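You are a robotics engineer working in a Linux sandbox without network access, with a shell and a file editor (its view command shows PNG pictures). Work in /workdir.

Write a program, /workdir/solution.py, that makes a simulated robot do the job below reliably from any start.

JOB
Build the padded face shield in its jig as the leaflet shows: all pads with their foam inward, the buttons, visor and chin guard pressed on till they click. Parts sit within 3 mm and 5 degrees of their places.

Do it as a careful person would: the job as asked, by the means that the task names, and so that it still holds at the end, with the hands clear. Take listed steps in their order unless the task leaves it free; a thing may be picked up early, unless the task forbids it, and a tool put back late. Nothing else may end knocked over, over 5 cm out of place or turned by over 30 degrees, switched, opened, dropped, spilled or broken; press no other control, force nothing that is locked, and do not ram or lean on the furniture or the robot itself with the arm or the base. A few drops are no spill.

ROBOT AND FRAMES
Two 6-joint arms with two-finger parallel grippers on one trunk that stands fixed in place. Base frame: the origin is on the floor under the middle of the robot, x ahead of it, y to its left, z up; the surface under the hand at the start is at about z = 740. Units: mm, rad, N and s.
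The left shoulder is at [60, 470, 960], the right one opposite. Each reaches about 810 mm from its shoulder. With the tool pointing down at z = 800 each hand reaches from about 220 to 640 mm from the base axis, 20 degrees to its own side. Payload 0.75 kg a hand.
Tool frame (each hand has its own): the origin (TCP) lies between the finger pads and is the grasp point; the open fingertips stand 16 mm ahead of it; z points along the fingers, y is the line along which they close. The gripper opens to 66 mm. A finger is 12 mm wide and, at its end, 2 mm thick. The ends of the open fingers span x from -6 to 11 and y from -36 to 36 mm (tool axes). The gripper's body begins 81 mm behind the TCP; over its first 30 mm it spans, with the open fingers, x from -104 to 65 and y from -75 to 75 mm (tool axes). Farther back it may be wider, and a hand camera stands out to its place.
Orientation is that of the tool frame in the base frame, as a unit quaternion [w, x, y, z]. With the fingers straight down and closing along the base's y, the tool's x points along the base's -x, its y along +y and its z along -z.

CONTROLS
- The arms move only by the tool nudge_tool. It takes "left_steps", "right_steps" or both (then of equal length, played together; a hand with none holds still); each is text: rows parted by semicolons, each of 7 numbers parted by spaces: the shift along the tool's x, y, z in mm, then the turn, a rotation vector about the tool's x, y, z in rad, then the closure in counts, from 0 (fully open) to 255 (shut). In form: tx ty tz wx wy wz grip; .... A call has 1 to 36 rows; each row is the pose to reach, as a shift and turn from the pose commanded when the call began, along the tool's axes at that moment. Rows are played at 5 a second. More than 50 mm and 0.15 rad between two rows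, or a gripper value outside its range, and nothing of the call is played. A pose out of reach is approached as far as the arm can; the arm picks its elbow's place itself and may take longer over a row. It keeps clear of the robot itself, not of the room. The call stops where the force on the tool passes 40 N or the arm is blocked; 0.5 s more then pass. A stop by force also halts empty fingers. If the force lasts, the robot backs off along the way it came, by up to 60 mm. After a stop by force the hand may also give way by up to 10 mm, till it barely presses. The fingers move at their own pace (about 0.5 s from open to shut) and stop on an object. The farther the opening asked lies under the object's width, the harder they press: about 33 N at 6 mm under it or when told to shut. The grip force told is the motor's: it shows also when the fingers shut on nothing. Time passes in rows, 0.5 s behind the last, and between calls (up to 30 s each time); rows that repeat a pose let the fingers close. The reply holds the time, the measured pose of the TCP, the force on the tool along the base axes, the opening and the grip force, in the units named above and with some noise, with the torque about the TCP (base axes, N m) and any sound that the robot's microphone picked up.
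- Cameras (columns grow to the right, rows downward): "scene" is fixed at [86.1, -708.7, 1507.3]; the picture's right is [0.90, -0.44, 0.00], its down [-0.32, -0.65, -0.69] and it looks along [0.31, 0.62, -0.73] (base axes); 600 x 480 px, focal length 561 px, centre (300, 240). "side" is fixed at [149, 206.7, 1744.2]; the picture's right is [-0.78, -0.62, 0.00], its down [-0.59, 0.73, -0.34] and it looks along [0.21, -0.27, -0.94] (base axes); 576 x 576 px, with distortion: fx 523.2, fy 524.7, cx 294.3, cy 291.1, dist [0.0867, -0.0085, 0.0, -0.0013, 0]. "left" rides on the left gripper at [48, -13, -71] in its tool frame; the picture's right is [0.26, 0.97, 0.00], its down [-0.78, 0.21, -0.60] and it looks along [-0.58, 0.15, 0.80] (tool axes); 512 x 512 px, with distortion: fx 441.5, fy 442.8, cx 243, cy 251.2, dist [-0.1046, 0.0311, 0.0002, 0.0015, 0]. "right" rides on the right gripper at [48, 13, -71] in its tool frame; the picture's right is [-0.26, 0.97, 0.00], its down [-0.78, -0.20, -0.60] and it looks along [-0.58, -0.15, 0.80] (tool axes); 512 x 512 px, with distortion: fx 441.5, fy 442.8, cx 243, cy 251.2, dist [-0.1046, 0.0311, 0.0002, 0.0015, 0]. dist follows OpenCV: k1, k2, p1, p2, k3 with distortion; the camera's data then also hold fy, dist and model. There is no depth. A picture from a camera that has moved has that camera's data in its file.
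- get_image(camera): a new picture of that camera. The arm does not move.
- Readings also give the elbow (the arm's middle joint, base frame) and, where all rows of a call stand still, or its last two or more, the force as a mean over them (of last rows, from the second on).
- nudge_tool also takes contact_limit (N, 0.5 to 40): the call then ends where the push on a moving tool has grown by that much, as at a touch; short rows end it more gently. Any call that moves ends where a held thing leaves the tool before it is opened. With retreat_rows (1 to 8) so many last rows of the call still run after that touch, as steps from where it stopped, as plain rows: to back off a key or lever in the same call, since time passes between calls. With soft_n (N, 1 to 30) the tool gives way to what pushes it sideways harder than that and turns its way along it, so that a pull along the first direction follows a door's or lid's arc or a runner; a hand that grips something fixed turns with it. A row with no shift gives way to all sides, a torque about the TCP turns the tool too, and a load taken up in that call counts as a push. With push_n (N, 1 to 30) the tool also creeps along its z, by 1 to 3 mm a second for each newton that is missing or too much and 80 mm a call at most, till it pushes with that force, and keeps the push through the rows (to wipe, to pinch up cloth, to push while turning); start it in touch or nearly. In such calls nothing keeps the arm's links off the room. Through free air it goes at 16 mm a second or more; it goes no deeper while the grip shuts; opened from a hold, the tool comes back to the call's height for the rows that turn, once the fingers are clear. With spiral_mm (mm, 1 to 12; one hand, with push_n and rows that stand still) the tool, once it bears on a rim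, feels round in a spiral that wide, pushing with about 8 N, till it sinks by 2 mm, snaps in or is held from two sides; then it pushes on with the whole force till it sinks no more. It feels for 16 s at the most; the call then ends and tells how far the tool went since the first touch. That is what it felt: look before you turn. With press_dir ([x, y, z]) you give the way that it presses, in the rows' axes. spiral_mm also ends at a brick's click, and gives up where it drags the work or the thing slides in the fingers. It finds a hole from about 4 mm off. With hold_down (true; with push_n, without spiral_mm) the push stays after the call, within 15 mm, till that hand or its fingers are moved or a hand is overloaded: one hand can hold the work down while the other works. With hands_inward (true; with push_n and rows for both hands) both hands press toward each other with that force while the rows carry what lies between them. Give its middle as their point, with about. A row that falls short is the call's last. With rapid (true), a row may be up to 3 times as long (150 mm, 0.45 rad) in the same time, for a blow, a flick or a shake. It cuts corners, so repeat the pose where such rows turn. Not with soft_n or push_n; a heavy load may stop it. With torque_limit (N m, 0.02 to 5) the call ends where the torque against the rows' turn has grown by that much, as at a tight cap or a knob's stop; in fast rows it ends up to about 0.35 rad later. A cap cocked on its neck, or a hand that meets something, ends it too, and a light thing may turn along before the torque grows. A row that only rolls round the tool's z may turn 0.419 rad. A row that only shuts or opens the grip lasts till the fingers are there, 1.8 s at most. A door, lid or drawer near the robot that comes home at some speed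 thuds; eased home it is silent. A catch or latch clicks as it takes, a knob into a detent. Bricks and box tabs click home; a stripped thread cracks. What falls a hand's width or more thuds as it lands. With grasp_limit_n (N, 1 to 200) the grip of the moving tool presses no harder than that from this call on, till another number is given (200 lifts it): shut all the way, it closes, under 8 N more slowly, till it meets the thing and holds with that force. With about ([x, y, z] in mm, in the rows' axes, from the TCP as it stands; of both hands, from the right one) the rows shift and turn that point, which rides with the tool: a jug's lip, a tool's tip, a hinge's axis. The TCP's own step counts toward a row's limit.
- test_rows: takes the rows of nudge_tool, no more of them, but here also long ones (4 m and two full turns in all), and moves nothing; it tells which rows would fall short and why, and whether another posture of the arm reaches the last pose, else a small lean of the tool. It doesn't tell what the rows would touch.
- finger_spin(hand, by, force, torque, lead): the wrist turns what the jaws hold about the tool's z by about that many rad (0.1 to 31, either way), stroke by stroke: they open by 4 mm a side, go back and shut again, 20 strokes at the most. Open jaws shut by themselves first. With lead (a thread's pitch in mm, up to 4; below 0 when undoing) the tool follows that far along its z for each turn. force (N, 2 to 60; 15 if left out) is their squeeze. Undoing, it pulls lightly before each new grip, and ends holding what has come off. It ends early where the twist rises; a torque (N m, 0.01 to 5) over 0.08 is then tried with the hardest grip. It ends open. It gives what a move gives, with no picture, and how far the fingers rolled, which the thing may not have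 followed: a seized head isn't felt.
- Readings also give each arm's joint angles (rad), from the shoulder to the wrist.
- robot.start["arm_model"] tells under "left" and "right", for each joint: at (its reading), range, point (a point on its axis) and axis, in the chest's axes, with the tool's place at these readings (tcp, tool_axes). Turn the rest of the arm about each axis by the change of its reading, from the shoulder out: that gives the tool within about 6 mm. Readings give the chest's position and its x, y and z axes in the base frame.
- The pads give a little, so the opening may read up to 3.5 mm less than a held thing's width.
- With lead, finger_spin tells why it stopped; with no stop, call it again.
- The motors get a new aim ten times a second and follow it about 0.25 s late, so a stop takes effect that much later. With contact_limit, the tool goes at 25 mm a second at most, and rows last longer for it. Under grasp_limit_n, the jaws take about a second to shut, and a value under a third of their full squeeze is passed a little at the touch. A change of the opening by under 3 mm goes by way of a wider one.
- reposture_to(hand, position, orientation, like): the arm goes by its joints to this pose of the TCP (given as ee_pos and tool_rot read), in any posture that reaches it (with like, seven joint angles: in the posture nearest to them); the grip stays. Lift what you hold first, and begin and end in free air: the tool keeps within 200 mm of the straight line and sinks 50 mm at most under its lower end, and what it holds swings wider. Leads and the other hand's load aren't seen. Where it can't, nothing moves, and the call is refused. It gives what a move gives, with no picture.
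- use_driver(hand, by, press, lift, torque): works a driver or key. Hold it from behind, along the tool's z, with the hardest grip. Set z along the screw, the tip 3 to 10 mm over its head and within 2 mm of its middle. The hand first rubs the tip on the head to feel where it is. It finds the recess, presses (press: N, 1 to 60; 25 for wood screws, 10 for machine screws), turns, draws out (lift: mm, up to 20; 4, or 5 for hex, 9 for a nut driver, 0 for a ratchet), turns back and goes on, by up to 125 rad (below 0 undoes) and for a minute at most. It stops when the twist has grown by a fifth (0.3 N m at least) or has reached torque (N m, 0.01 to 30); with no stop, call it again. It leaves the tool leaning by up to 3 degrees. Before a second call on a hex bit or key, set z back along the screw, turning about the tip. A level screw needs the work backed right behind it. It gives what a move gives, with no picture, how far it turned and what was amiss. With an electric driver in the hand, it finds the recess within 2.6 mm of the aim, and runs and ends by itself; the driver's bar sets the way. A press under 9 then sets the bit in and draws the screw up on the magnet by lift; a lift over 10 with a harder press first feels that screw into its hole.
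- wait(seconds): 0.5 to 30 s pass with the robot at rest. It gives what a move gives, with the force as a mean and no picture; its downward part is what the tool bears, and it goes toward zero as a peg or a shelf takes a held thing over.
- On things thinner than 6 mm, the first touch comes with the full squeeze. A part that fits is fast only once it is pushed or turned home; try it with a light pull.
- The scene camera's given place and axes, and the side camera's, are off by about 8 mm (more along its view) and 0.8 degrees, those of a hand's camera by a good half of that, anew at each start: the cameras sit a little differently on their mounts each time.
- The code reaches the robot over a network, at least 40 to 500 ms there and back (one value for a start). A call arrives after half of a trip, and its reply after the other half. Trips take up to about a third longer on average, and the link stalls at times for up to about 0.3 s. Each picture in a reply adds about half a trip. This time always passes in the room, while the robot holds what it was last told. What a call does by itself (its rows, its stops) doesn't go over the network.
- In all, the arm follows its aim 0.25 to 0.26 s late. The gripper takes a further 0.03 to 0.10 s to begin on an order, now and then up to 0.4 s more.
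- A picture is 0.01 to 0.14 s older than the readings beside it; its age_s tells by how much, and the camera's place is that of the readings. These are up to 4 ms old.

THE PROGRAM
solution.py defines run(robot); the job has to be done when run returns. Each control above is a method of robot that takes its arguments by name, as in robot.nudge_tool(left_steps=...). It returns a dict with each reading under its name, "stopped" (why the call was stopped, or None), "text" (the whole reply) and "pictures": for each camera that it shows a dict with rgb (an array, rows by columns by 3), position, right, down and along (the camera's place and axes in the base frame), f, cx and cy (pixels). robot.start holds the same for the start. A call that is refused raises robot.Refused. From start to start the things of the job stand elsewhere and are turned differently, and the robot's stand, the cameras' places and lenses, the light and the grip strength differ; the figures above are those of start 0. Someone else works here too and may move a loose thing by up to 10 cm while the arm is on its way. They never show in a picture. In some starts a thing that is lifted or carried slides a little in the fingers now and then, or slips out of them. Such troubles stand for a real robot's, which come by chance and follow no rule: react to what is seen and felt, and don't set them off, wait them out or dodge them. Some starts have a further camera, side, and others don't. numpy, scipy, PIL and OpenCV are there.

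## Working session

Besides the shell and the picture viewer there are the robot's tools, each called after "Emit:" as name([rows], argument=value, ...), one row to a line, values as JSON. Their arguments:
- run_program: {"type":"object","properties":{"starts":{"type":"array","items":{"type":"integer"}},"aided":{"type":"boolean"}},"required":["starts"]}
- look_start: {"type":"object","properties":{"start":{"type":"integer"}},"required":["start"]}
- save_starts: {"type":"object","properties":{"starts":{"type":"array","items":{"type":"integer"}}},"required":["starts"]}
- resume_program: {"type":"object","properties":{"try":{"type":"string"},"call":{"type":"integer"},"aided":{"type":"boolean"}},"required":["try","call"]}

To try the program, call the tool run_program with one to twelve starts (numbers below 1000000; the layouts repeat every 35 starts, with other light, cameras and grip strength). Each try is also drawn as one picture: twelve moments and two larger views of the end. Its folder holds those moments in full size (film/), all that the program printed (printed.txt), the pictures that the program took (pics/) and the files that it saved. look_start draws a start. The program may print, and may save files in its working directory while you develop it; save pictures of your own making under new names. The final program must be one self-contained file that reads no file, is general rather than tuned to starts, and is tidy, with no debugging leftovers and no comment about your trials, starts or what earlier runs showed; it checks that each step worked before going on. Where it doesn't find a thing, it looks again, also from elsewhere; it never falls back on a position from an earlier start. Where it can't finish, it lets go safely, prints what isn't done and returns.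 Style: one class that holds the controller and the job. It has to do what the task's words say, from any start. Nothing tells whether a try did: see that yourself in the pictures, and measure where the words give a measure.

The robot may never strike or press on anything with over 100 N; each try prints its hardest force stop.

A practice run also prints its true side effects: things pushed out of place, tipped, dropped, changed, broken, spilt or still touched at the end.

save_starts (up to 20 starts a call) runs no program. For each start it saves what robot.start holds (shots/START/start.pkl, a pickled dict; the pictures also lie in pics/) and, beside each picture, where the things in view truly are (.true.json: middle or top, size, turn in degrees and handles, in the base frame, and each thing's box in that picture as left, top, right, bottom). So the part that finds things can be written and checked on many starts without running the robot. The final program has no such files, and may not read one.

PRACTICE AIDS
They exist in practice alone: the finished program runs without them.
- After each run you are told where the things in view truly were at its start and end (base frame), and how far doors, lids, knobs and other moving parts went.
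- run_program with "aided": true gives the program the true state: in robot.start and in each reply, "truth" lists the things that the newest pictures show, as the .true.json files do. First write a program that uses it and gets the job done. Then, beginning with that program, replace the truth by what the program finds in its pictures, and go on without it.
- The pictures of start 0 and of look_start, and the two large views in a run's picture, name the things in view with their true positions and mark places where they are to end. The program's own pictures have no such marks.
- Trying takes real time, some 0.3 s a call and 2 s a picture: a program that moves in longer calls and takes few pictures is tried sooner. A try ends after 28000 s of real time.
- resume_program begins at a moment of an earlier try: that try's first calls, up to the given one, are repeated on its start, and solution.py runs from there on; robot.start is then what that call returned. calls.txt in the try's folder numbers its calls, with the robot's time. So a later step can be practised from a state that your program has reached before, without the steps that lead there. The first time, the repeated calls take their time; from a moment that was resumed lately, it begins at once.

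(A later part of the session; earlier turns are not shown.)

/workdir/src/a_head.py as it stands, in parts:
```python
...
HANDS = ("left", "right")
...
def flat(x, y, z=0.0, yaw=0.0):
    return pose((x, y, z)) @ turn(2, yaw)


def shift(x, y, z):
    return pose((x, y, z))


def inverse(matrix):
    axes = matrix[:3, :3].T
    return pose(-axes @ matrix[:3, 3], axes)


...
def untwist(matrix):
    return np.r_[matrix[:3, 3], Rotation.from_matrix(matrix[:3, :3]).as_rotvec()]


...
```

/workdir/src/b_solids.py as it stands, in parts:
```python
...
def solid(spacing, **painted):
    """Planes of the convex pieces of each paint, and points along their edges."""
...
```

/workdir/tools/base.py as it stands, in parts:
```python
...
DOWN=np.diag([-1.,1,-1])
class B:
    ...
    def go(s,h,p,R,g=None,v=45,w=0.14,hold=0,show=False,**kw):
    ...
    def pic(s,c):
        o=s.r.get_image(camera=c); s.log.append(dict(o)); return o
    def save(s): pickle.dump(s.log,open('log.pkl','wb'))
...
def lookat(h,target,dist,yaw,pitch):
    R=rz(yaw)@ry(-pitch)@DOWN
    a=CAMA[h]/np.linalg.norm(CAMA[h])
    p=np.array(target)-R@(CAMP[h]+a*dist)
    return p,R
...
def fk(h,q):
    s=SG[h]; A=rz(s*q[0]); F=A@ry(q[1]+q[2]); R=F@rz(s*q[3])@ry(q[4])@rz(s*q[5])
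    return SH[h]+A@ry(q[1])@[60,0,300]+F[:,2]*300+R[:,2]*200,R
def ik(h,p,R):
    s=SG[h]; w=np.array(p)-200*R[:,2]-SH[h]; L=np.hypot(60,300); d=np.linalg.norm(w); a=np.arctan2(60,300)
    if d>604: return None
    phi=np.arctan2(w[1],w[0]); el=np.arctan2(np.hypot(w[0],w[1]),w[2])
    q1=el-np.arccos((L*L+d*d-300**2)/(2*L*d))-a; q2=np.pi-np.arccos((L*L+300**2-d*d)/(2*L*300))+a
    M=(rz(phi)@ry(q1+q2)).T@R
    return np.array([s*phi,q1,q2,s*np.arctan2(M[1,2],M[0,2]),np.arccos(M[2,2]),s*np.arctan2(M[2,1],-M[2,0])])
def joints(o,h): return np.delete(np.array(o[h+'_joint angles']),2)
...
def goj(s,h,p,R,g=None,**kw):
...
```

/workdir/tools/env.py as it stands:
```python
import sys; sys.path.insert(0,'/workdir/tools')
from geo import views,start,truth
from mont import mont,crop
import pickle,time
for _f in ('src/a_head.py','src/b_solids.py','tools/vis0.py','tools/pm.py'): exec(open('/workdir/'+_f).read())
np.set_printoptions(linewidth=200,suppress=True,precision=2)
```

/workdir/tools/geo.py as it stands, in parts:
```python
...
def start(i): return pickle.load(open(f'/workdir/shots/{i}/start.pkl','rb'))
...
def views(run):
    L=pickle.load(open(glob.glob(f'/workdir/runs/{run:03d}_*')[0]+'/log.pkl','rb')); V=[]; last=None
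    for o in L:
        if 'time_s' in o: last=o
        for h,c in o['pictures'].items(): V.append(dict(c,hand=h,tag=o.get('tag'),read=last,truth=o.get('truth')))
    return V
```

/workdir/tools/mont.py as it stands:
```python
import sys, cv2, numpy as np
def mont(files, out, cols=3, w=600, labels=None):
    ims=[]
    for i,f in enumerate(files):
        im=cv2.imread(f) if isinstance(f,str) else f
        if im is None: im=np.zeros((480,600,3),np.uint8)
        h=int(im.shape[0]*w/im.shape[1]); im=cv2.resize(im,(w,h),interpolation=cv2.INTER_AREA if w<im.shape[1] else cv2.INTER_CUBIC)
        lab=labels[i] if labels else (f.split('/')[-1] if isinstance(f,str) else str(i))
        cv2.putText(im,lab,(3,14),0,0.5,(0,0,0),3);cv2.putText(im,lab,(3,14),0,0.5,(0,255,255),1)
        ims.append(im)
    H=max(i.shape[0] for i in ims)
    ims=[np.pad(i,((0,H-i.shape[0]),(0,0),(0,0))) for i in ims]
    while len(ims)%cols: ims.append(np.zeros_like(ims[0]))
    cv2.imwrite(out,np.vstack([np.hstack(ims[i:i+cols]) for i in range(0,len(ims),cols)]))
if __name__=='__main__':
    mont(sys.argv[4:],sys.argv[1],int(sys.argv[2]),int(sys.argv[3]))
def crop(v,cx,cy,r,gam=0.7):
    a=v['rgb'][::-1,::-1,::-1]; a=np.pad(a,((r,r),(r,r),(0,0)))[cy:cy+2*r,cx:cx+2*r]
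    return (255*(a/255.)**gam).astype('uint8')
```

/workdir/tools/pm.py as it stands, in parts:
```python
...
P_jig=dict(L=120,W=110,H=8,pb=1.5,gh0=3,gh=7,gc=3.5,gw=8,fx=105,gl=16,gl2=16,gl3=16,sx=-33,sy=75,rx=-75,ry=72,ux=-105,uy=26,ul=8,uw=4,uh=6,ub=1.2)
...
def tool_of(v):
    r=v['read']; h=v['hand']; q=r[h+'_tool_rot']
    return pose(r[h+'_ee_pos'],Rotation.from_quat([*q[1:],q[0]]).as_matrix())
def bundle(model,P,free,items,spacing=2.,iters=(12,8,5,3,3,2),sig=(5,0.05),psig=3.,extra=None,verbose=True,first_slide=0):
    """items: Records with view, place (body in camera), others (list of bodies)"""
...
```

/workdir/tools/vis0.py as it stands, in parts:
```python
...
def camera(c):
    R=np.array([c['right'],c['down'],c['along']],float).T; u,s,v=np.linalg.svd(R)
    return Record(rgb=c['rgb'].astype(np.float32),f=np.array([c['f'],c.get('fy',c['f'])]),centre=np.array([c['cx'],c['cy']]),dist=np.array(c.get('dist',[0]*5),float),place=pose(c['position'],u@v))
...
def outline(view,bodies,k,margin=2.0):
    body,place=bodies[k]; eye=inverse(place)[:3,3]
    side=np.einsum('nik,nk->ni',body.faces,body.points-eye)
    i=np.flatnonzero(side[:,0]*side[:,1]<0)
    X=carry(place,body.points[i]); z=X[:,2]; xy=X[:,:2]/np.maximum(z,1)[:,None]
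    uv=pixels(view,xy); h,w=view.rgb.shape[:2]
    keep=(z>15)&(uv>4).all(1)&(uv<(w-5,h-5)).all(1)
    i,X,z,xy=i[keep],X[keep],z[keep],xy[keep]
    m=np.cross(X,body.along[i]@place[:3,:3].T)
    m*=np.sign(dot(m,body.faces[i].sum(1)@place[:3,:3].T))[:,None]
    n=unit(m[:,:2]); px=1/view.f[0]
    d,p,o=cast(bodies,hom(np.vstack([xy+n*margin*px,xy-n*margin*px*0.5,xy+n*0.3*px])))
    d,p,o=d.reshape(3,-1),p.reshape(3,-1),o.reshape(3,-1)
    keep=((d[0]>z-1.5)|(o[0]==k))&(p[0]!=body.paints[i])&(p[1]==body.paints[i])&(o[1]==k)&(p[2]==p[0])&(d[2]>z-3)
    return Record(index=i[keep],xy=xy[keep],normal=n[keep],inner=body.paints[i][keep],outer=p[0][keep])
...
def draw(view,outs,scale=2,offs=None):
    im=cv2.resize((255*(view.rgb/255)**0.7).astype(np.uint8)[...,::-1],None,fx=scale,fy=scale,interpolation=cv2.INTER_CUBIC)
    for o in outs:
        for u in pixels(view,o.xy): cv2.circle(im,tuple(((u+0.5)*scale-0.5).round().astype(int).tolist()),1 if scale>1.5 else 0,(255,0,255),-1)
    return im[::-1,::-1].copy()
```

View /workdir/v/a.png

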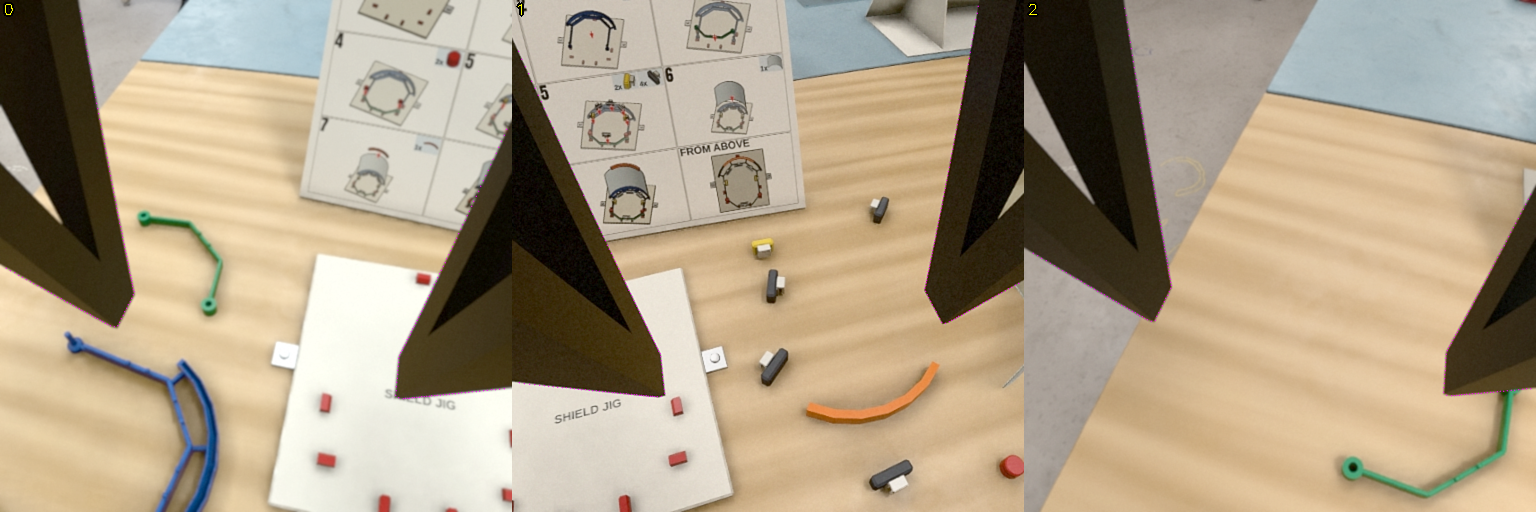

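```bash
cd /workdir; cat >> tools/pm.py <<'E'
def m_fing(P,gap=66):
    g=gap/2; z0,z1=P['zt'],-60
    one=np.array([(x,g+y,z) for z,x0,x1,i,t in((z0,P['a0'],P['a1'],P['i0'],P['t0']),(z1,P['b0'],P['b1'],P['i1'],P['t1'])) for x in(x0,x1) for y in(i,t)])
    two=one*(1,-1,1); two[:,0]+=P['dx']; one[:,0]-=P['dx']
    return dict(finger=[one,two])
P_fing=dict(zt=16,a0=-2.4,a1=7.7,t0=1.5,b0=-15,b1=27.7,t1=19,i0=0,i1=0,dx=0)
E
cat > tools/e3.py <<'E'
def run(robot):
    b=B(robot); jig=np.array([460,26,748.])
    def shot(h,tag): b.pic(h); b.log[-1]['tag']=tag
    def row(h,q,n=1):
        p,R=fk(h,q); p0,R0=b.cmd[h]
        o=robot.nudge_tool(**{h+'_steps':';'.join([' '.join('%.5f'%x for x in [*(R0.T@(p-p0)),*Rot.from_matrix(R0.T@R).as_rotvec()])+' 0']*n)})
        b.cmd[h]=(p,R); b.last=o; b.log.append(dict(o,cmd=dict(b.cmd),tag='step'))
    b.goj('right',[300,-400,1050],DOWN)
    for h in ('right','left'):
        if h=='left': b.goj(h,*lookat(h,jig+(-30,20,0),230,-0.8,0.1))
        for g in (0,60,120,180,220,255,0):
            b.go(h,*b.cmd[h],g=g,hold=4); shot(h,'gap')
    h='left'; q0=ik(h,*b.cmd[h])
    seq=list(np.arange(1,13)*.004)+list(.048-np.arange(1,21)*.004)+list(-.032+np.arange(1,13)*.004)
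    for i,s in enumerate(seq):
        row(h,q0+s*np.array([1,1,-1,1,1,1]))
        if i%2: shot(h,'sweep')
    for i in range(6):
        b.last=robot.wait(seconds=0.5*2**i); b.log.append(dict(b.last,cmd=dict(b.cmd),tag='wait'))
    shot(h,'sweep')
    b.save()
E
cat tools/base.py tools/e3.py > solution.py
```

```text
(no output)
```

Emit:
run_program(starts=[2])

```text
start 2: the program ran to its end; ended at 117 s after 103 calls; force stops 0; side effects: none; picture: runs/007_start2/film.png
truly, at the start (base frame, mm): shield frame middle [361.0, 318.0, 753.0], turned -173.0 degrees; back strap middle [602.0, 263.0, 747.0], turned -157.0 degrees; wide pad middle [393.0, -267.0, 749.0], turned 103.0 degrees; wide pad middle [546.0, -312.0, 749.0], turned -154.0 degrees; wide pad middle [434.0, -364.0, 749.0], turned 175.0 degrees; wide pad middle [320.0, -200.0, 749.0], turned 105.0 degrees; temple pad middle [416.0, -134.0, 749.0], turned -134.0 degrees; temple pad middle [352.0, -360.0, 749.0], turned 53.0 degrees; strap button middle [250.0, -16.0, 746.0], turned 155.0 degrees; strap button middle [466.0, -140.0, 746.0], turned 55.0 degrees; shield visor middle [668.0, -247.0, 820.0], turned -83.0 degrees; chin guard middle [630.0, -50.0, 747.0], turned -117.0 degrees; clip packet middle [410.0, -530.0, 751.0], turned -95.0 degrees; ear saver bundle middle [320.0, -580.0, 750.0], turned -86.0 degrees; pad packet middle [510.0, -590.0, 751.0], turned -95.0 degrees
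truly, at the end (base frame, mm): shield frame middle [361.0, 318.0, 753.0], turned -173.0 degrees; back strap middle [602.0, 263.0, 747.0], turned -157.0 degrees; wide pad middle [393.0, -267.0, 749.0], turned 103.0 degrees; wide pad middle [546.0, -312.0, 749.0], turned -154.0 degrees; wide pad middle [434.0, -364.0, 749.0], turned 175.0 degrees; wide pad middle [320.0, -200.0, 749.0], turned 105.0 degrees; temple pad middle [416.0, -134.0, 749.0], turned -134.0 degrees; temple pad middle [352.0, -360.0, 749.0], turned 53.0 degrees; strap button middle [250.0, -16.0, 746.0], turned 155.0 degrees; strap button middle [466.0, -140.0, 746.0], turned 55.0 degrees; shield visor middle [668.0, -247.0, 820.0], turned -83.0 degrees; chin guard middle [630.0, -50.0, 747.0], turned -117.0 degrees; clip packet middle [410.0, -530.0, 751.0], turned -95.0 degrees; ear saver bundle middle [320.0, -580.0, 750.0], turned -86.0 degrees; elastic roll middle [410.0, -630.0, 750.0], turned -90.0 degrees; pad packet middle [510.0, -590.0, 751.0], turned -95.0 degrees
right cmd [ 300. -400. 1050.] err [ 1.1  1.6 -1.3] [ 0.2 -0.  -0.1] F [8.0, 2.7, 1.9] gap 66.1 stop None t 3.4 []
right cmd [ 300. -400. 1050.] err [ 0.3  1.3 -1.5] [ 0.2  0.2 -0.1] F [6.3, 1.5, -0.3] gap 49.9 stop None t 5.6 []
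right cmd [ 300. -400. 1050.] err [-0.2  1.2 -1.5] [ 0.2 -0.  -0.1] F [7.0, 2.0, 3.6] gap 35.1 stop None t 7.8 []
right cmd [ 300. -400. 1050.] err [-0.7  1.  -1.3] [ 0.2  0.1 -0.1] F [2.1, 0.2, -2.2] gap 19.1 stop None t 10.0 []
right cmd [ 300. -400. 1050.] err [-0.8  0.9 -1.3] [ 0.2 -0.  -0.1] F [1.4, 1.0, -2.2] gap 9.9 stop None t 12.2 []
right cmd [ 300. -400. 1050.] err [-0.9  0.9 -1.2] [ 0.2  0.1 -0.1] F [0.7, 0.3, -1.1] gap 0.0 stop None t 14.4 []
right cmd [ 300. -400. 1050.] err [-1.   0.8 -1.2] [ 0.2  0.1 -0.1] F [0.5, 1.5, -0.8] gap 66.1 stop None t 16.8 []
left cmd [347.4 100.1 852. ] err [ 1.3 -1.7  7.7] [-0.4 -0.4  0.4] F [-0.9, -0.4, 4.1] gap 66.1 stop None t 20.7 []
left cmd [347.4 100.1 852. ] err [ 0.9 -2.1  7.5] [-0.5 -0.3 -0.2] F [0.1, -0.6, 4.4] gap 49.9 stop None t 22.9 []
left cmd [347.4 100.1 852. ] err [ 1.  -1.7  7.1] [-0.4 -0.3 -0.2] F [-2.0, 2.6, 1.4] gap 35.1 stop None t 25.1 []
left cmd [347.4 100.1 852. ] err [ 0.8 -1.5  6.5] [-0.5 -0.2 -0.3] F [0.4, -2.4, 3.8] gap 19.1 stop None t 27.1 []
left cmd [347.4 100.1 852. ] err [ 0.5 -0.4  5.7] [-0.1  0.   0.2] F [-4.1, 4.3, 1.3] gap 9.9 stop None t 29.2 []
left cmd [347.4 100.1 852. ] err [ 1.1 -0.9  5.6] [-0.3 -0.2  0.2] F [0.4, -0.8, 3.1] gap 0.0 stop None t 31.4 []
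left cmd [347.4 100.1 852. ] err [ 1.4 -0.4  5.3] [-0.1 -0.3  0.1] F [-0.7, 0.0, 2.3] gap 65.8 stop None t 33.8 []
```

```bash
cd /workdir; python3 -c "
exec(open('tools/env.py').read())
items=[]
for i in range(0,36):
    s=start(i)
    for h in HANDS:
        v=dict(s['pictures'][h],hand=h,read=s); c=camera(v)
        items.append(Record(view=c,place=inverse(c.place)@tool_of(v),others=[]))
P=bundle(m_fing,P_fing,['b0','b1','t1','t0','a0','a1','i1','dx'],items,1.0,iters=(25,20,12,8,5,3,3,2,2,2),sig=(3,0.005),psig=10,first_slide=30,verbose=False)
D=np.array([untwist(inverse(it.prior)@it.place) for it in items])*[1,1,1,57.3,57.3,57.3]; print(D.mean(0),D.std(0),np.abs(D).max(0), D[::2].mean(0),D[1::2].mean(0),np.median([it.rms for it in items]))
for v in views(7):
    if v['tag']=='gap':
        c=camera(v); it=Record(view=c,place=inverse(c.place)@tool_of(v),others=[],args=(v['read'][v['hand']+'_finger_gap'],))
        bundle(m_fing,P,[],[it],1.0,iters=(25,20,12,8,5,3,3,2),sig=(3,0.005),first_slide=30,verbose=False)
        print(v['hand'],it.args,untwist(inverse(it.prior)@it.place)*[1,1,1,57.3,57.3,57.3],it.rms)
" | grep .
```

```text
b0=-28.134(0.40), b1=23.619(0.37), t1=33.850(0.32), t0=1.582(0.02), a0=-1.848(0.35), a1=8.150(0.35), i1=6.994(0.10), dx=0.022(0.01)
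[-0.02 -0.04  0.56  0.04  0.01  0.02] [3.54 2.63 4.62 0.27 0.32 0.34] [ 8.66  8.22 13.99  0.66  0.82  1.77] [ 0.4  -0.27 -0.07  0.01 -0.    0.07] [-0.44  0.19  1.19  0.08  0.02 -0.02] 0.07545448153402301
right (66.1,) [-1.83  0.24 -0.96  0.07 -0.11  0.06] 0.08704570825881619
right (49.9,) [-1.7   0.56 -1.23  0.2  -0.29  0.07] 0.11646947996141599
right (35.1,) [-1.83  0.39 -0.9   0.11 -0.35 -0.01] 0.18132152479673946
right (19.1,) [ 0.63  1.47 -6.77  0.4  -0.27  1.34] 0.2783524705612078
right (9.9,) [-0.39  0.7  -3.87  0.48 -0.31  0.26] 0.40081260737477586
right (0.0,) [  4.58   2.11 -15.42   0.29  -0.54  -0.27] 0.14769624272175919
right (66.1,) [-1.72  0.26 -1.06  0.09 -0.15  0.04] 0.07788537974247128
left (66.1,) [-4.42 -0.74 -2.24 -0.08  0.28  0.1 ] 0.09838775597495242
left (49.9,) [-4.04 -1.02 -2.33 -0.15  0.16  0.13] 0.09626893182687934
left (35.1,) [-4.24 -1.   -2.12 -0.16  0.05  0.21] 0.13572472427900395
left (19.1,) [-1.62 -2.32 -8.34 -0.53  0.27 -1.84] 0.4161954170689711
left (9.9,) [-2.09 -1.5  -7.44 -0.39 -0.11 -0.02] 0.2521352109930817
left (0.0,) [  3.21  -2.8  -17.72   0.04  -0.17   1.26] 0.1415463447626193
left (65.8,) [-4.23 -0.87 -2.05 -0.05  0.23  0.1 ] 0.11487901600551731
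```

```bash
cd /workdir; rm -f v/a.png; python3 -c "
exec(open('tools/env.py').read())
import base
V=[v for v in views(7) if v['tag']=='gap' and v['hand']=='left']
P=dict(P_fing,b0=-28.134, b1=23.619, t1=33.85, t0=1.582, a0=-1.848, a1=8.150, i1=6.994)
v=V[0]; c=camera(v); it=Record(view=c,place=inverse(c.place)@tool_of(v),others=[],args=(66,))
bundle(m_fing,P,[],[it],1.0,iters=(25,20,12,8,5,3,3,2),sig=(3,0.005),first_slide=30,verbose=False)
ims=[]
for v in V[2:6]:
    c=camera(v); S=solid(1,**m_fing(P,v['read']['left_finger_gap'])); ims.append(draw(c,[outline(c,[(S,it.place)],0)]))
mont(ims,'v/a.png',4,450)
L=pickle.load(open('runs/007_start2/log.pkl','rb'))
S=[o for o in L if o.get('tag') in('step','wait')]; q0=None
for o in S:
    qc=base.ik('left',*o['cmd']['left']); q=base.joints(o,'left')
    if q0 is None: q0=qc-0.004*np.array([1,1,-1,1,1,1])
    print(o['time_s'],round(1000*(qc-q0)[0]),(1000*(q-q0)*[1,1,-1,1,1,1]).round().astype(int),end=' | ')
"
```

```text
35.0 4 [ 5 -6  6 -2  9  4] | 36.1 8 [ 5  4 12  5 16  4] | 37.4 12 [12  8 15  7 18 10] | 38.3 16 [17  9 15 16 20 15] | 39.5 20 [17 13 15 19 21 15] | 40.4 24 [22 15 19 21 21 18] | 41.6 28 [29 22 27 23 28 29] | 42.5 32 [31 27 31 24 32 29] | 43.7 36 [34 30 34 30 34 39] | 44.6 40 [36 36 36 38 37 34] | 45.8 44 [43 37 38 38 39 39] | 46.7 48 [48 44 45 40 44 52] | 47.9 44 [47 44 45 40 44 52] | 48.8 40 [41 44 45 40 46 38] | 50.0 36 [38 44 45 38 44 36] | 50.9 32 [34 44 43 37 41 36] | 52.1 28 [29 44 36 31 32 25] | 53.0 24 [27 43 34 26 30 24] | 54.1 20 [22 43 34 24 30 22] | 55.1 16 [20 43 29 16 23 17] | 56.3 12 [12 39 27 16 23  8] | 57.2 8 [ 8 32 20 16 13  8] | 58.5 4 [ 7 29 17 11 13  1] | 59.4 0 [ 1 27 15  5 11 -1] | 60.6 -4 [-2 20  6 -3  2 -1] | 61.5 -8 [-6 15  5 -3  2 -3] | 62.8 -12 [ -9   9  -4 -12  -7 -10] | 63.6 -16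 [-14   8  -6 -12  -7 -15] | 65.0 -20 [-16   1 -11 -19 -12 -20] | 65.9 -24 [-23  -1 -13 -17 -14 -29] | 67.1 -28 [-25  -4 -18 -26 -22 -27] | 68.0 -32 [-28  -4 -18 -26 -22 -29] | 69.2 -28 [-30  -6 -20 -26 -22 -29] | 70.2 -24 [-25  -6 -20 -26 -22 -24] | 71.4 -20 [-21  -6 -20 -23 -20 -24] | 72.3 -16 [-20  -8 -20 -19 -20 -20] | 73.5 -12 [-16  -8 -15 -10 -14 -20] | 74.4 -8 [-11  -8  -9 -10  -7 -15] | 75.6 -4 [ -9  -8  -9  -3  -5 -10] | 76.5 0 [-4 -4 -1  0  4 -6] | 77.7 4 [ 1 -3  1  0  4 -3] | 78.5 8 [ 7  2  6  0  7 10] | 79.9 12 [10  8 10  9 13 10] | 80.8 16 [12 11 13 16 14  8] | 82.3 16 [12 11 13 16 16  8] | 84.0 16 [12 13 15 16 16  8] | 86.7 16 [12 13 17 16 16  8] | 91.6 16 [14 15 19 17 18  8] | 100.3 16 [14 15 20 17 18  8] | 117.0 16 [14 18 20 17 18 10] | 
```

View /workdir/v/a.png

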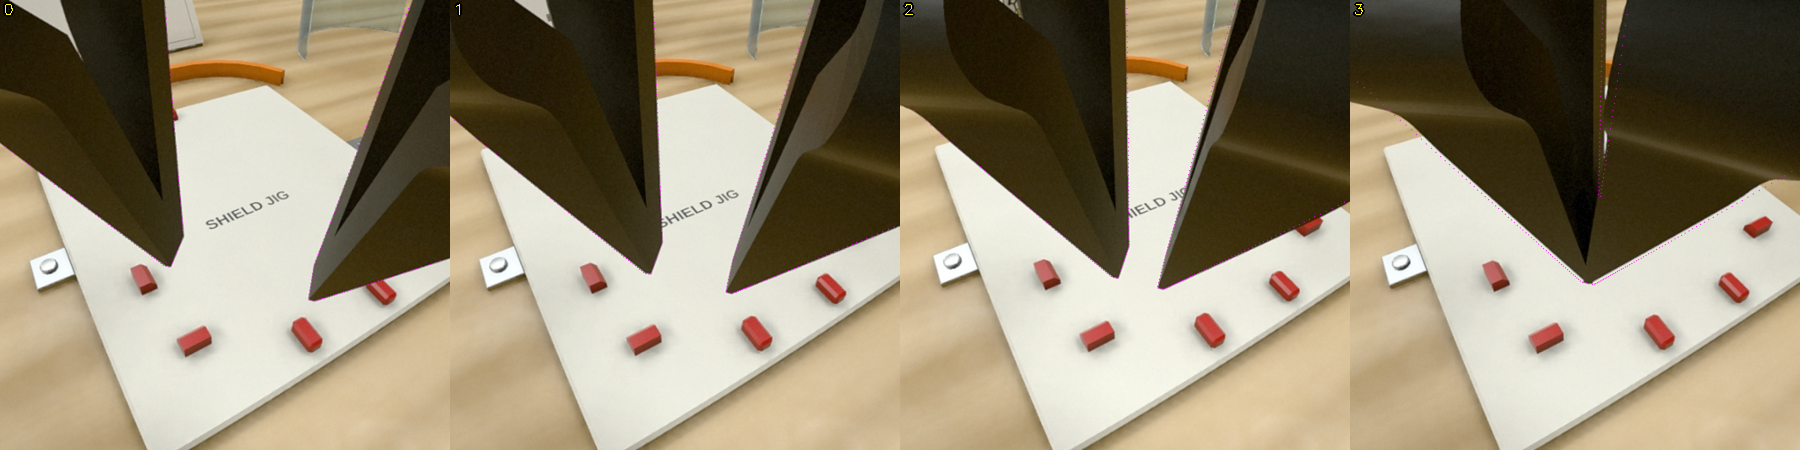

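```bash
cd /workdir; rm -f v/a.png; cat >> tools/pm.py <<'E'
P_fing=dict(P_fing,b0=-28.134, b1=23.619, t1=33.85, t0=1.582, a0=-1.848, a1=8.150, i1=6.994)
def mount_of(v):
    c=camera(v); it=Record(view=c,place=inverse(c.place)@tool_of(v),others=[],args=(v['read'][v['hand']+'_finger_gap'],))
    import io,contextlib
    with contextlib.redirect_stdout(io.StringIO()): bundle(m_fing,P_fing,[],[it],1.0,iters=(25,20,12,8,5,3,3,2),sig=(3,0.005),first_slide=30,verbose=False)
    return it.place  # tool in camera
FING=solid(2,**m_fing(P_fing))
def items_for(V,I,place,M):
    out=[]
    for i in I:
        v=V[i]; c=camera(v); out.append(Record(i=i,v=v,view=c,place=M[v['hand']]@inverse(tool_of(v))@(place(v) if callable(place) else place),others=[(FING,M[v['hand']])]))
    return out
E
cat > tools/f1.py <<'E'
exec(open('tools/env.py').read())
V=views(6); M={'left':mount_of(V[9]),'right':mount_of(V[36])}
items=items_for(V,list(range(19,36))+[4,12,48],flat(460,26,740),M)
free=[k for k in P_jig if k not in('W',)]
P=bundle(m_jig,P_jig,[],items,2.0,iters=(20,15,12,8),sig=(8,0.03),first_slide=50,verbose=False)
P=bundle(m_jig,P_jig,free,items,1.5,iters=(12,10,8,6,5,4,3,3,2,2,2),sig=(8,0.03))
for it in items: print(it.i,round(it.rms,2),untwist(it.place@inverse(it.prior))*[1,1,1,57.3,57.3,57.3])
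mont([draw(it.view,[it.out]) for it in [items[i] for i in (0,6,7,15)]],'v/a.png',2,750)
pickle.dump((P,[(it.i,it.place) for it in items],M),open('v/jig.pkl','wb'))
E
python3 tools/f1.py
```

```text
12 med 0.723 1.24
10 med 0.699 1.13
8 med 0.411 0.56
6 med 0.274 0.43
5 med 0.28 0.43
4 med 0.239 0.34
3 med 0.217 0.32
3 med 0.19 0.3
2 med 0.177 0.28
2 med 0.157 0.25
2 med 0.152 0.22
L=122.436(0.03), H=6.158(0.03), pb=1.812(0.03), gh0=3.016(0.06), gh=7.266(0.03), gc=3.147(0.05), gw=8.786(0.03), fx=103.327(0.05), gl=13.566(0.06), gl2=13.883(0.04), gl3=13.887(0.03), sx=-38.009(0.03), sy=74.357(0.02), rx=-78.350(0.04), ry=71.893(0.02), ux=-107.924(0.03), uy=24.969(0.01), ul=7.723(0.02), uw=3.861(0.02), uh=7.329(0.04), ub=1.162(0.04)
19 0.14 [ 7.78  4.5  -3.75  0.97 -0.99 -0.27]
20 0.12 [ 4.87  9.57 -1.48  1.44 -0.31  0.32]
21 0.21 [ 7.16 -0.99 -5.49  0.03 -1.32 -0.59]
22 0.15 [ 7.56  4.99 -1.83  0.85 -0.52 -0.59]
23 0.19 [ 2.32 -4.64 -6.03 -1.02 -0.91 -0.21]
24 0.13 [ 7.16  4.5  -3.9   0.91 -0.86 -0.38]
25 0.13 [ 6.58  4.32 -3.36  0.79 -0.78 -0.45]
26 0.22 [ 7.32  6.11 -1.55  0.85 -0.6  -0.45]
27 0.11 [ 3.62  5.36 -4.33  0.88  0.51 -0.73]
28 0.16 [  6.32   2.14 -10.13   0.51  -0.7   -0.39]
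29 0.15 [ 1.28  9.51 -0.75  1.47  0.08  0.31]
30 0.15 [ 5.06  7.14  2.55  0.44  0.45 -0.36]
31 0.13 [-5.7   9.46  0.19  2.86  0.23 -0.26]
32 0.18 [-8.31  4.67 -2.59  1.82  2.22  0.84]
33 0.15 [-6.28  8.3   3.6   2.48 -0.42 -0.2 ]
34 0.14 [-5.07  9.64 -0.18  2.87  0.32 -0.15]
35 0.22 [-6.68  9.71 11.27  2.02 -1.21 -0.69]
4 0.2 [  5.95  -3.99 -12.84   0.08  -0.52  -0.5 ]
12 0.2 [ 6.24  1.5  -9.51 -0.65 -0.41 -0.3 ]
48 0.08 [0.34 4.05 7.12 2.23 0.06 0.04]
```

View /workdir/v/a.png

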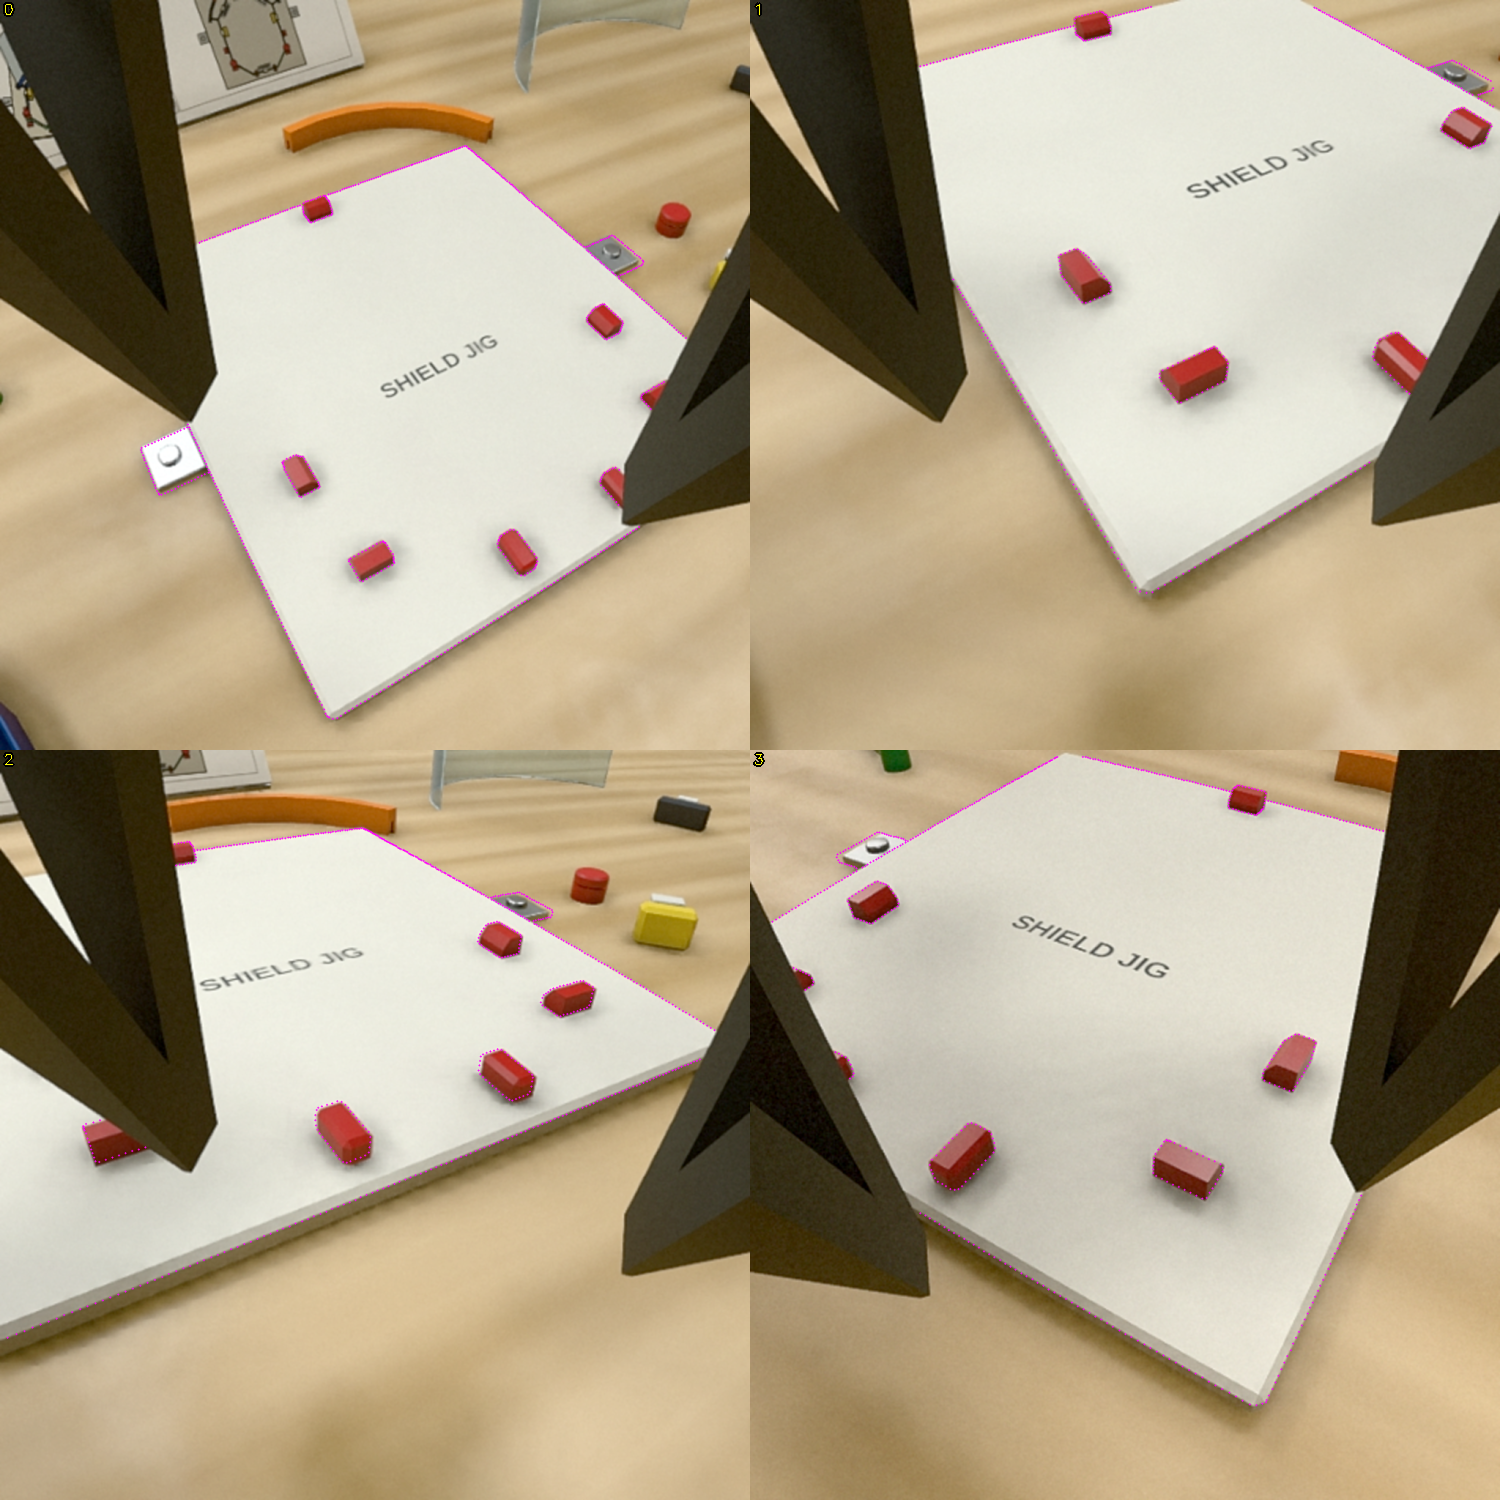

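```bash
cd /workdir; rm -f v/a.png; python3 - <<'E'
s=open('tools/vis0.py').read()
s=s.replace("    i=np.flatnonzero(side[:,0]*side[:,1]<0)\n","    i=np.flatnonzero((side[:,0]*side[:,1]<0)&~((body.paints==1)&(body.points[:,2]<3))&(body.paints!=10))\n")
open('tools/vis0.py','w').write(s)
E
cat > tools/f1.py <<'E'
exec(open('tools/env.py').read())
V=views(6); M={'left':mount_of(V[9]),'right':mount_of(V[36])}
items=items_for(V,list(range(19,27))+list(range(28,36))+[4,12],flat(460,26,740),M)
P_jig.update(L=122.4,fx=103.3,gl=14,gl2=14,gl3=14,sx=-38,sy=74.4,rx=-78.3,ux=-108,uy=25,uh=6,gh=7)
free=[k for k in P_jig if k not in('W','H','pb')]
P=bundle(m_jig,P_jig,[],items,2.0,iters=(20,15,12,8),sig=(8,0.03),first_slide=50,verbose=False)
P=bundle(m_jig,P_jig,free,items,1.0,iters=(8,6,5,4,3,3,2,2,2),sig=(8,0.03),verbose=False)
print([round(it.rms,2) for it in items])
pickle.dump((P,[(it.i,it.place) for it in items],M),open('v/jig.pkl','wb'))
ims=[draw(it.view,[it.out])[300:800,100:900] for it in [items[7]]]
items=items_for(V,range(0,14),flat(361,318,740,np.radians(-173+90))@shift(-14.5,0,0),M)
bundle(m_frame,P_frame,[],items,2.0,iters=(15,12,8,6,5),sig=(8,0.03),first_slide=50,verbose=False)
P=bundle(m_frame,P_frame,[k for k in P_frame if k not in('y','xp')],items,1.0,iters=(8,8,6,6,5,4,3,3,2,2,2),sig=(8,0.03))
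print([round(it.rms,2) for it in items])
pickle.dump((P,[(it.i,it.place) for it in items],M),open('v/frame.pkl','wb'))
ims+=[draw(items[i].view,[items[i].out])[300:800,100:900] for i in(4,5,7,8,11)]
mont(ims,'v/a.png',2,800)
E
python3 tools/f1.py
```

```text
L=122.524(0.03), gh0=3.163(0.05), gh=7.391(0.02), gc=2.817(0.03), gw=8.712(0.02), fx=103.683(0.04), gl=13.519(0.05), gl2=13.770(0.03), gl3=13.849(0.03), sx=-37.525(0.03), sy=74.493(0.02), rx=-77.928(0.03), ry=71.965(0.02), ux=-107.550(0.03), uy=25.011(0.01), ul=7.829(0.02), uw=3.852(0.02), uh=7.793(0.03), ub=1.343(0.03)
[np.float64(0.11), np.float64(0.12), np.float64(0.09), np.float64(0.09), np.float64(0.09), np.float64(0.11), np.float64(0.11), np.float64(0.12), np.float64(0.12), np.float64(0.12), np.float64(0.12), np.float64(0.1), np.float64(0.1), np.float64(0.1), np.float64(0.13), np.float64(0.1), np.float64(0.13), np.float64(0.23)]

8 med 0.974 1.65
8 med 0.818 1.55
6 med 0.573 0.91
6 med 0.406 0.83
5 med 0.438 0.88
4 med 0.331 0.6
3 med 0.25 0.55
3 med 0.23 0.47
2 med 0.225 0.41
2 med 0.203 0.39
2 med 0.194 0.35
xc=33.897(0.04), xb=76.011(0.03), yb=29.926(0.02), w=3.330(0.01), h=16.204(0.03), bv=0.620(0.02), n0=7.837(0.02), nl=3.963(0.03), nh=2.748(0.03), cx=3.957(0.04), R=98.004(0.03), sw=3.605(0.04), sh=8.092(0.09), xa=-54.362(0.05), dh=7.924(0.05), xt=3.982(0.04), dr=7.272(0.02), pr=2.799(0.02), ph=26.884(0.14), pc=0.667(0.20), pt=2.121(0.18), a1=1.177(0.00), a2=0.394(0.00), A=1.220(0.00), e0=5.177(0.04), e1=2.127(0.05), e2=1.369(0.09), e3=4.208(0.06), eh=11.294(0.08), ri=5.171(0.02), hi=17.433(0.04), ti=1.380(0.11), ro=1.942(0.02), ho=13.164(0.03)
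[np.float64(0.27), np.float64(0.31), np.float64(0.15), np.float64(0.17), np.float64(0.18), np.float64(0.31), np.float64(0.19), np.float64(0.19), np.float64(0.26), np.float64(0.35), np.float64(0.19), np.float64(0.34), np.float64(0.06), np.float64(0.14)]
```

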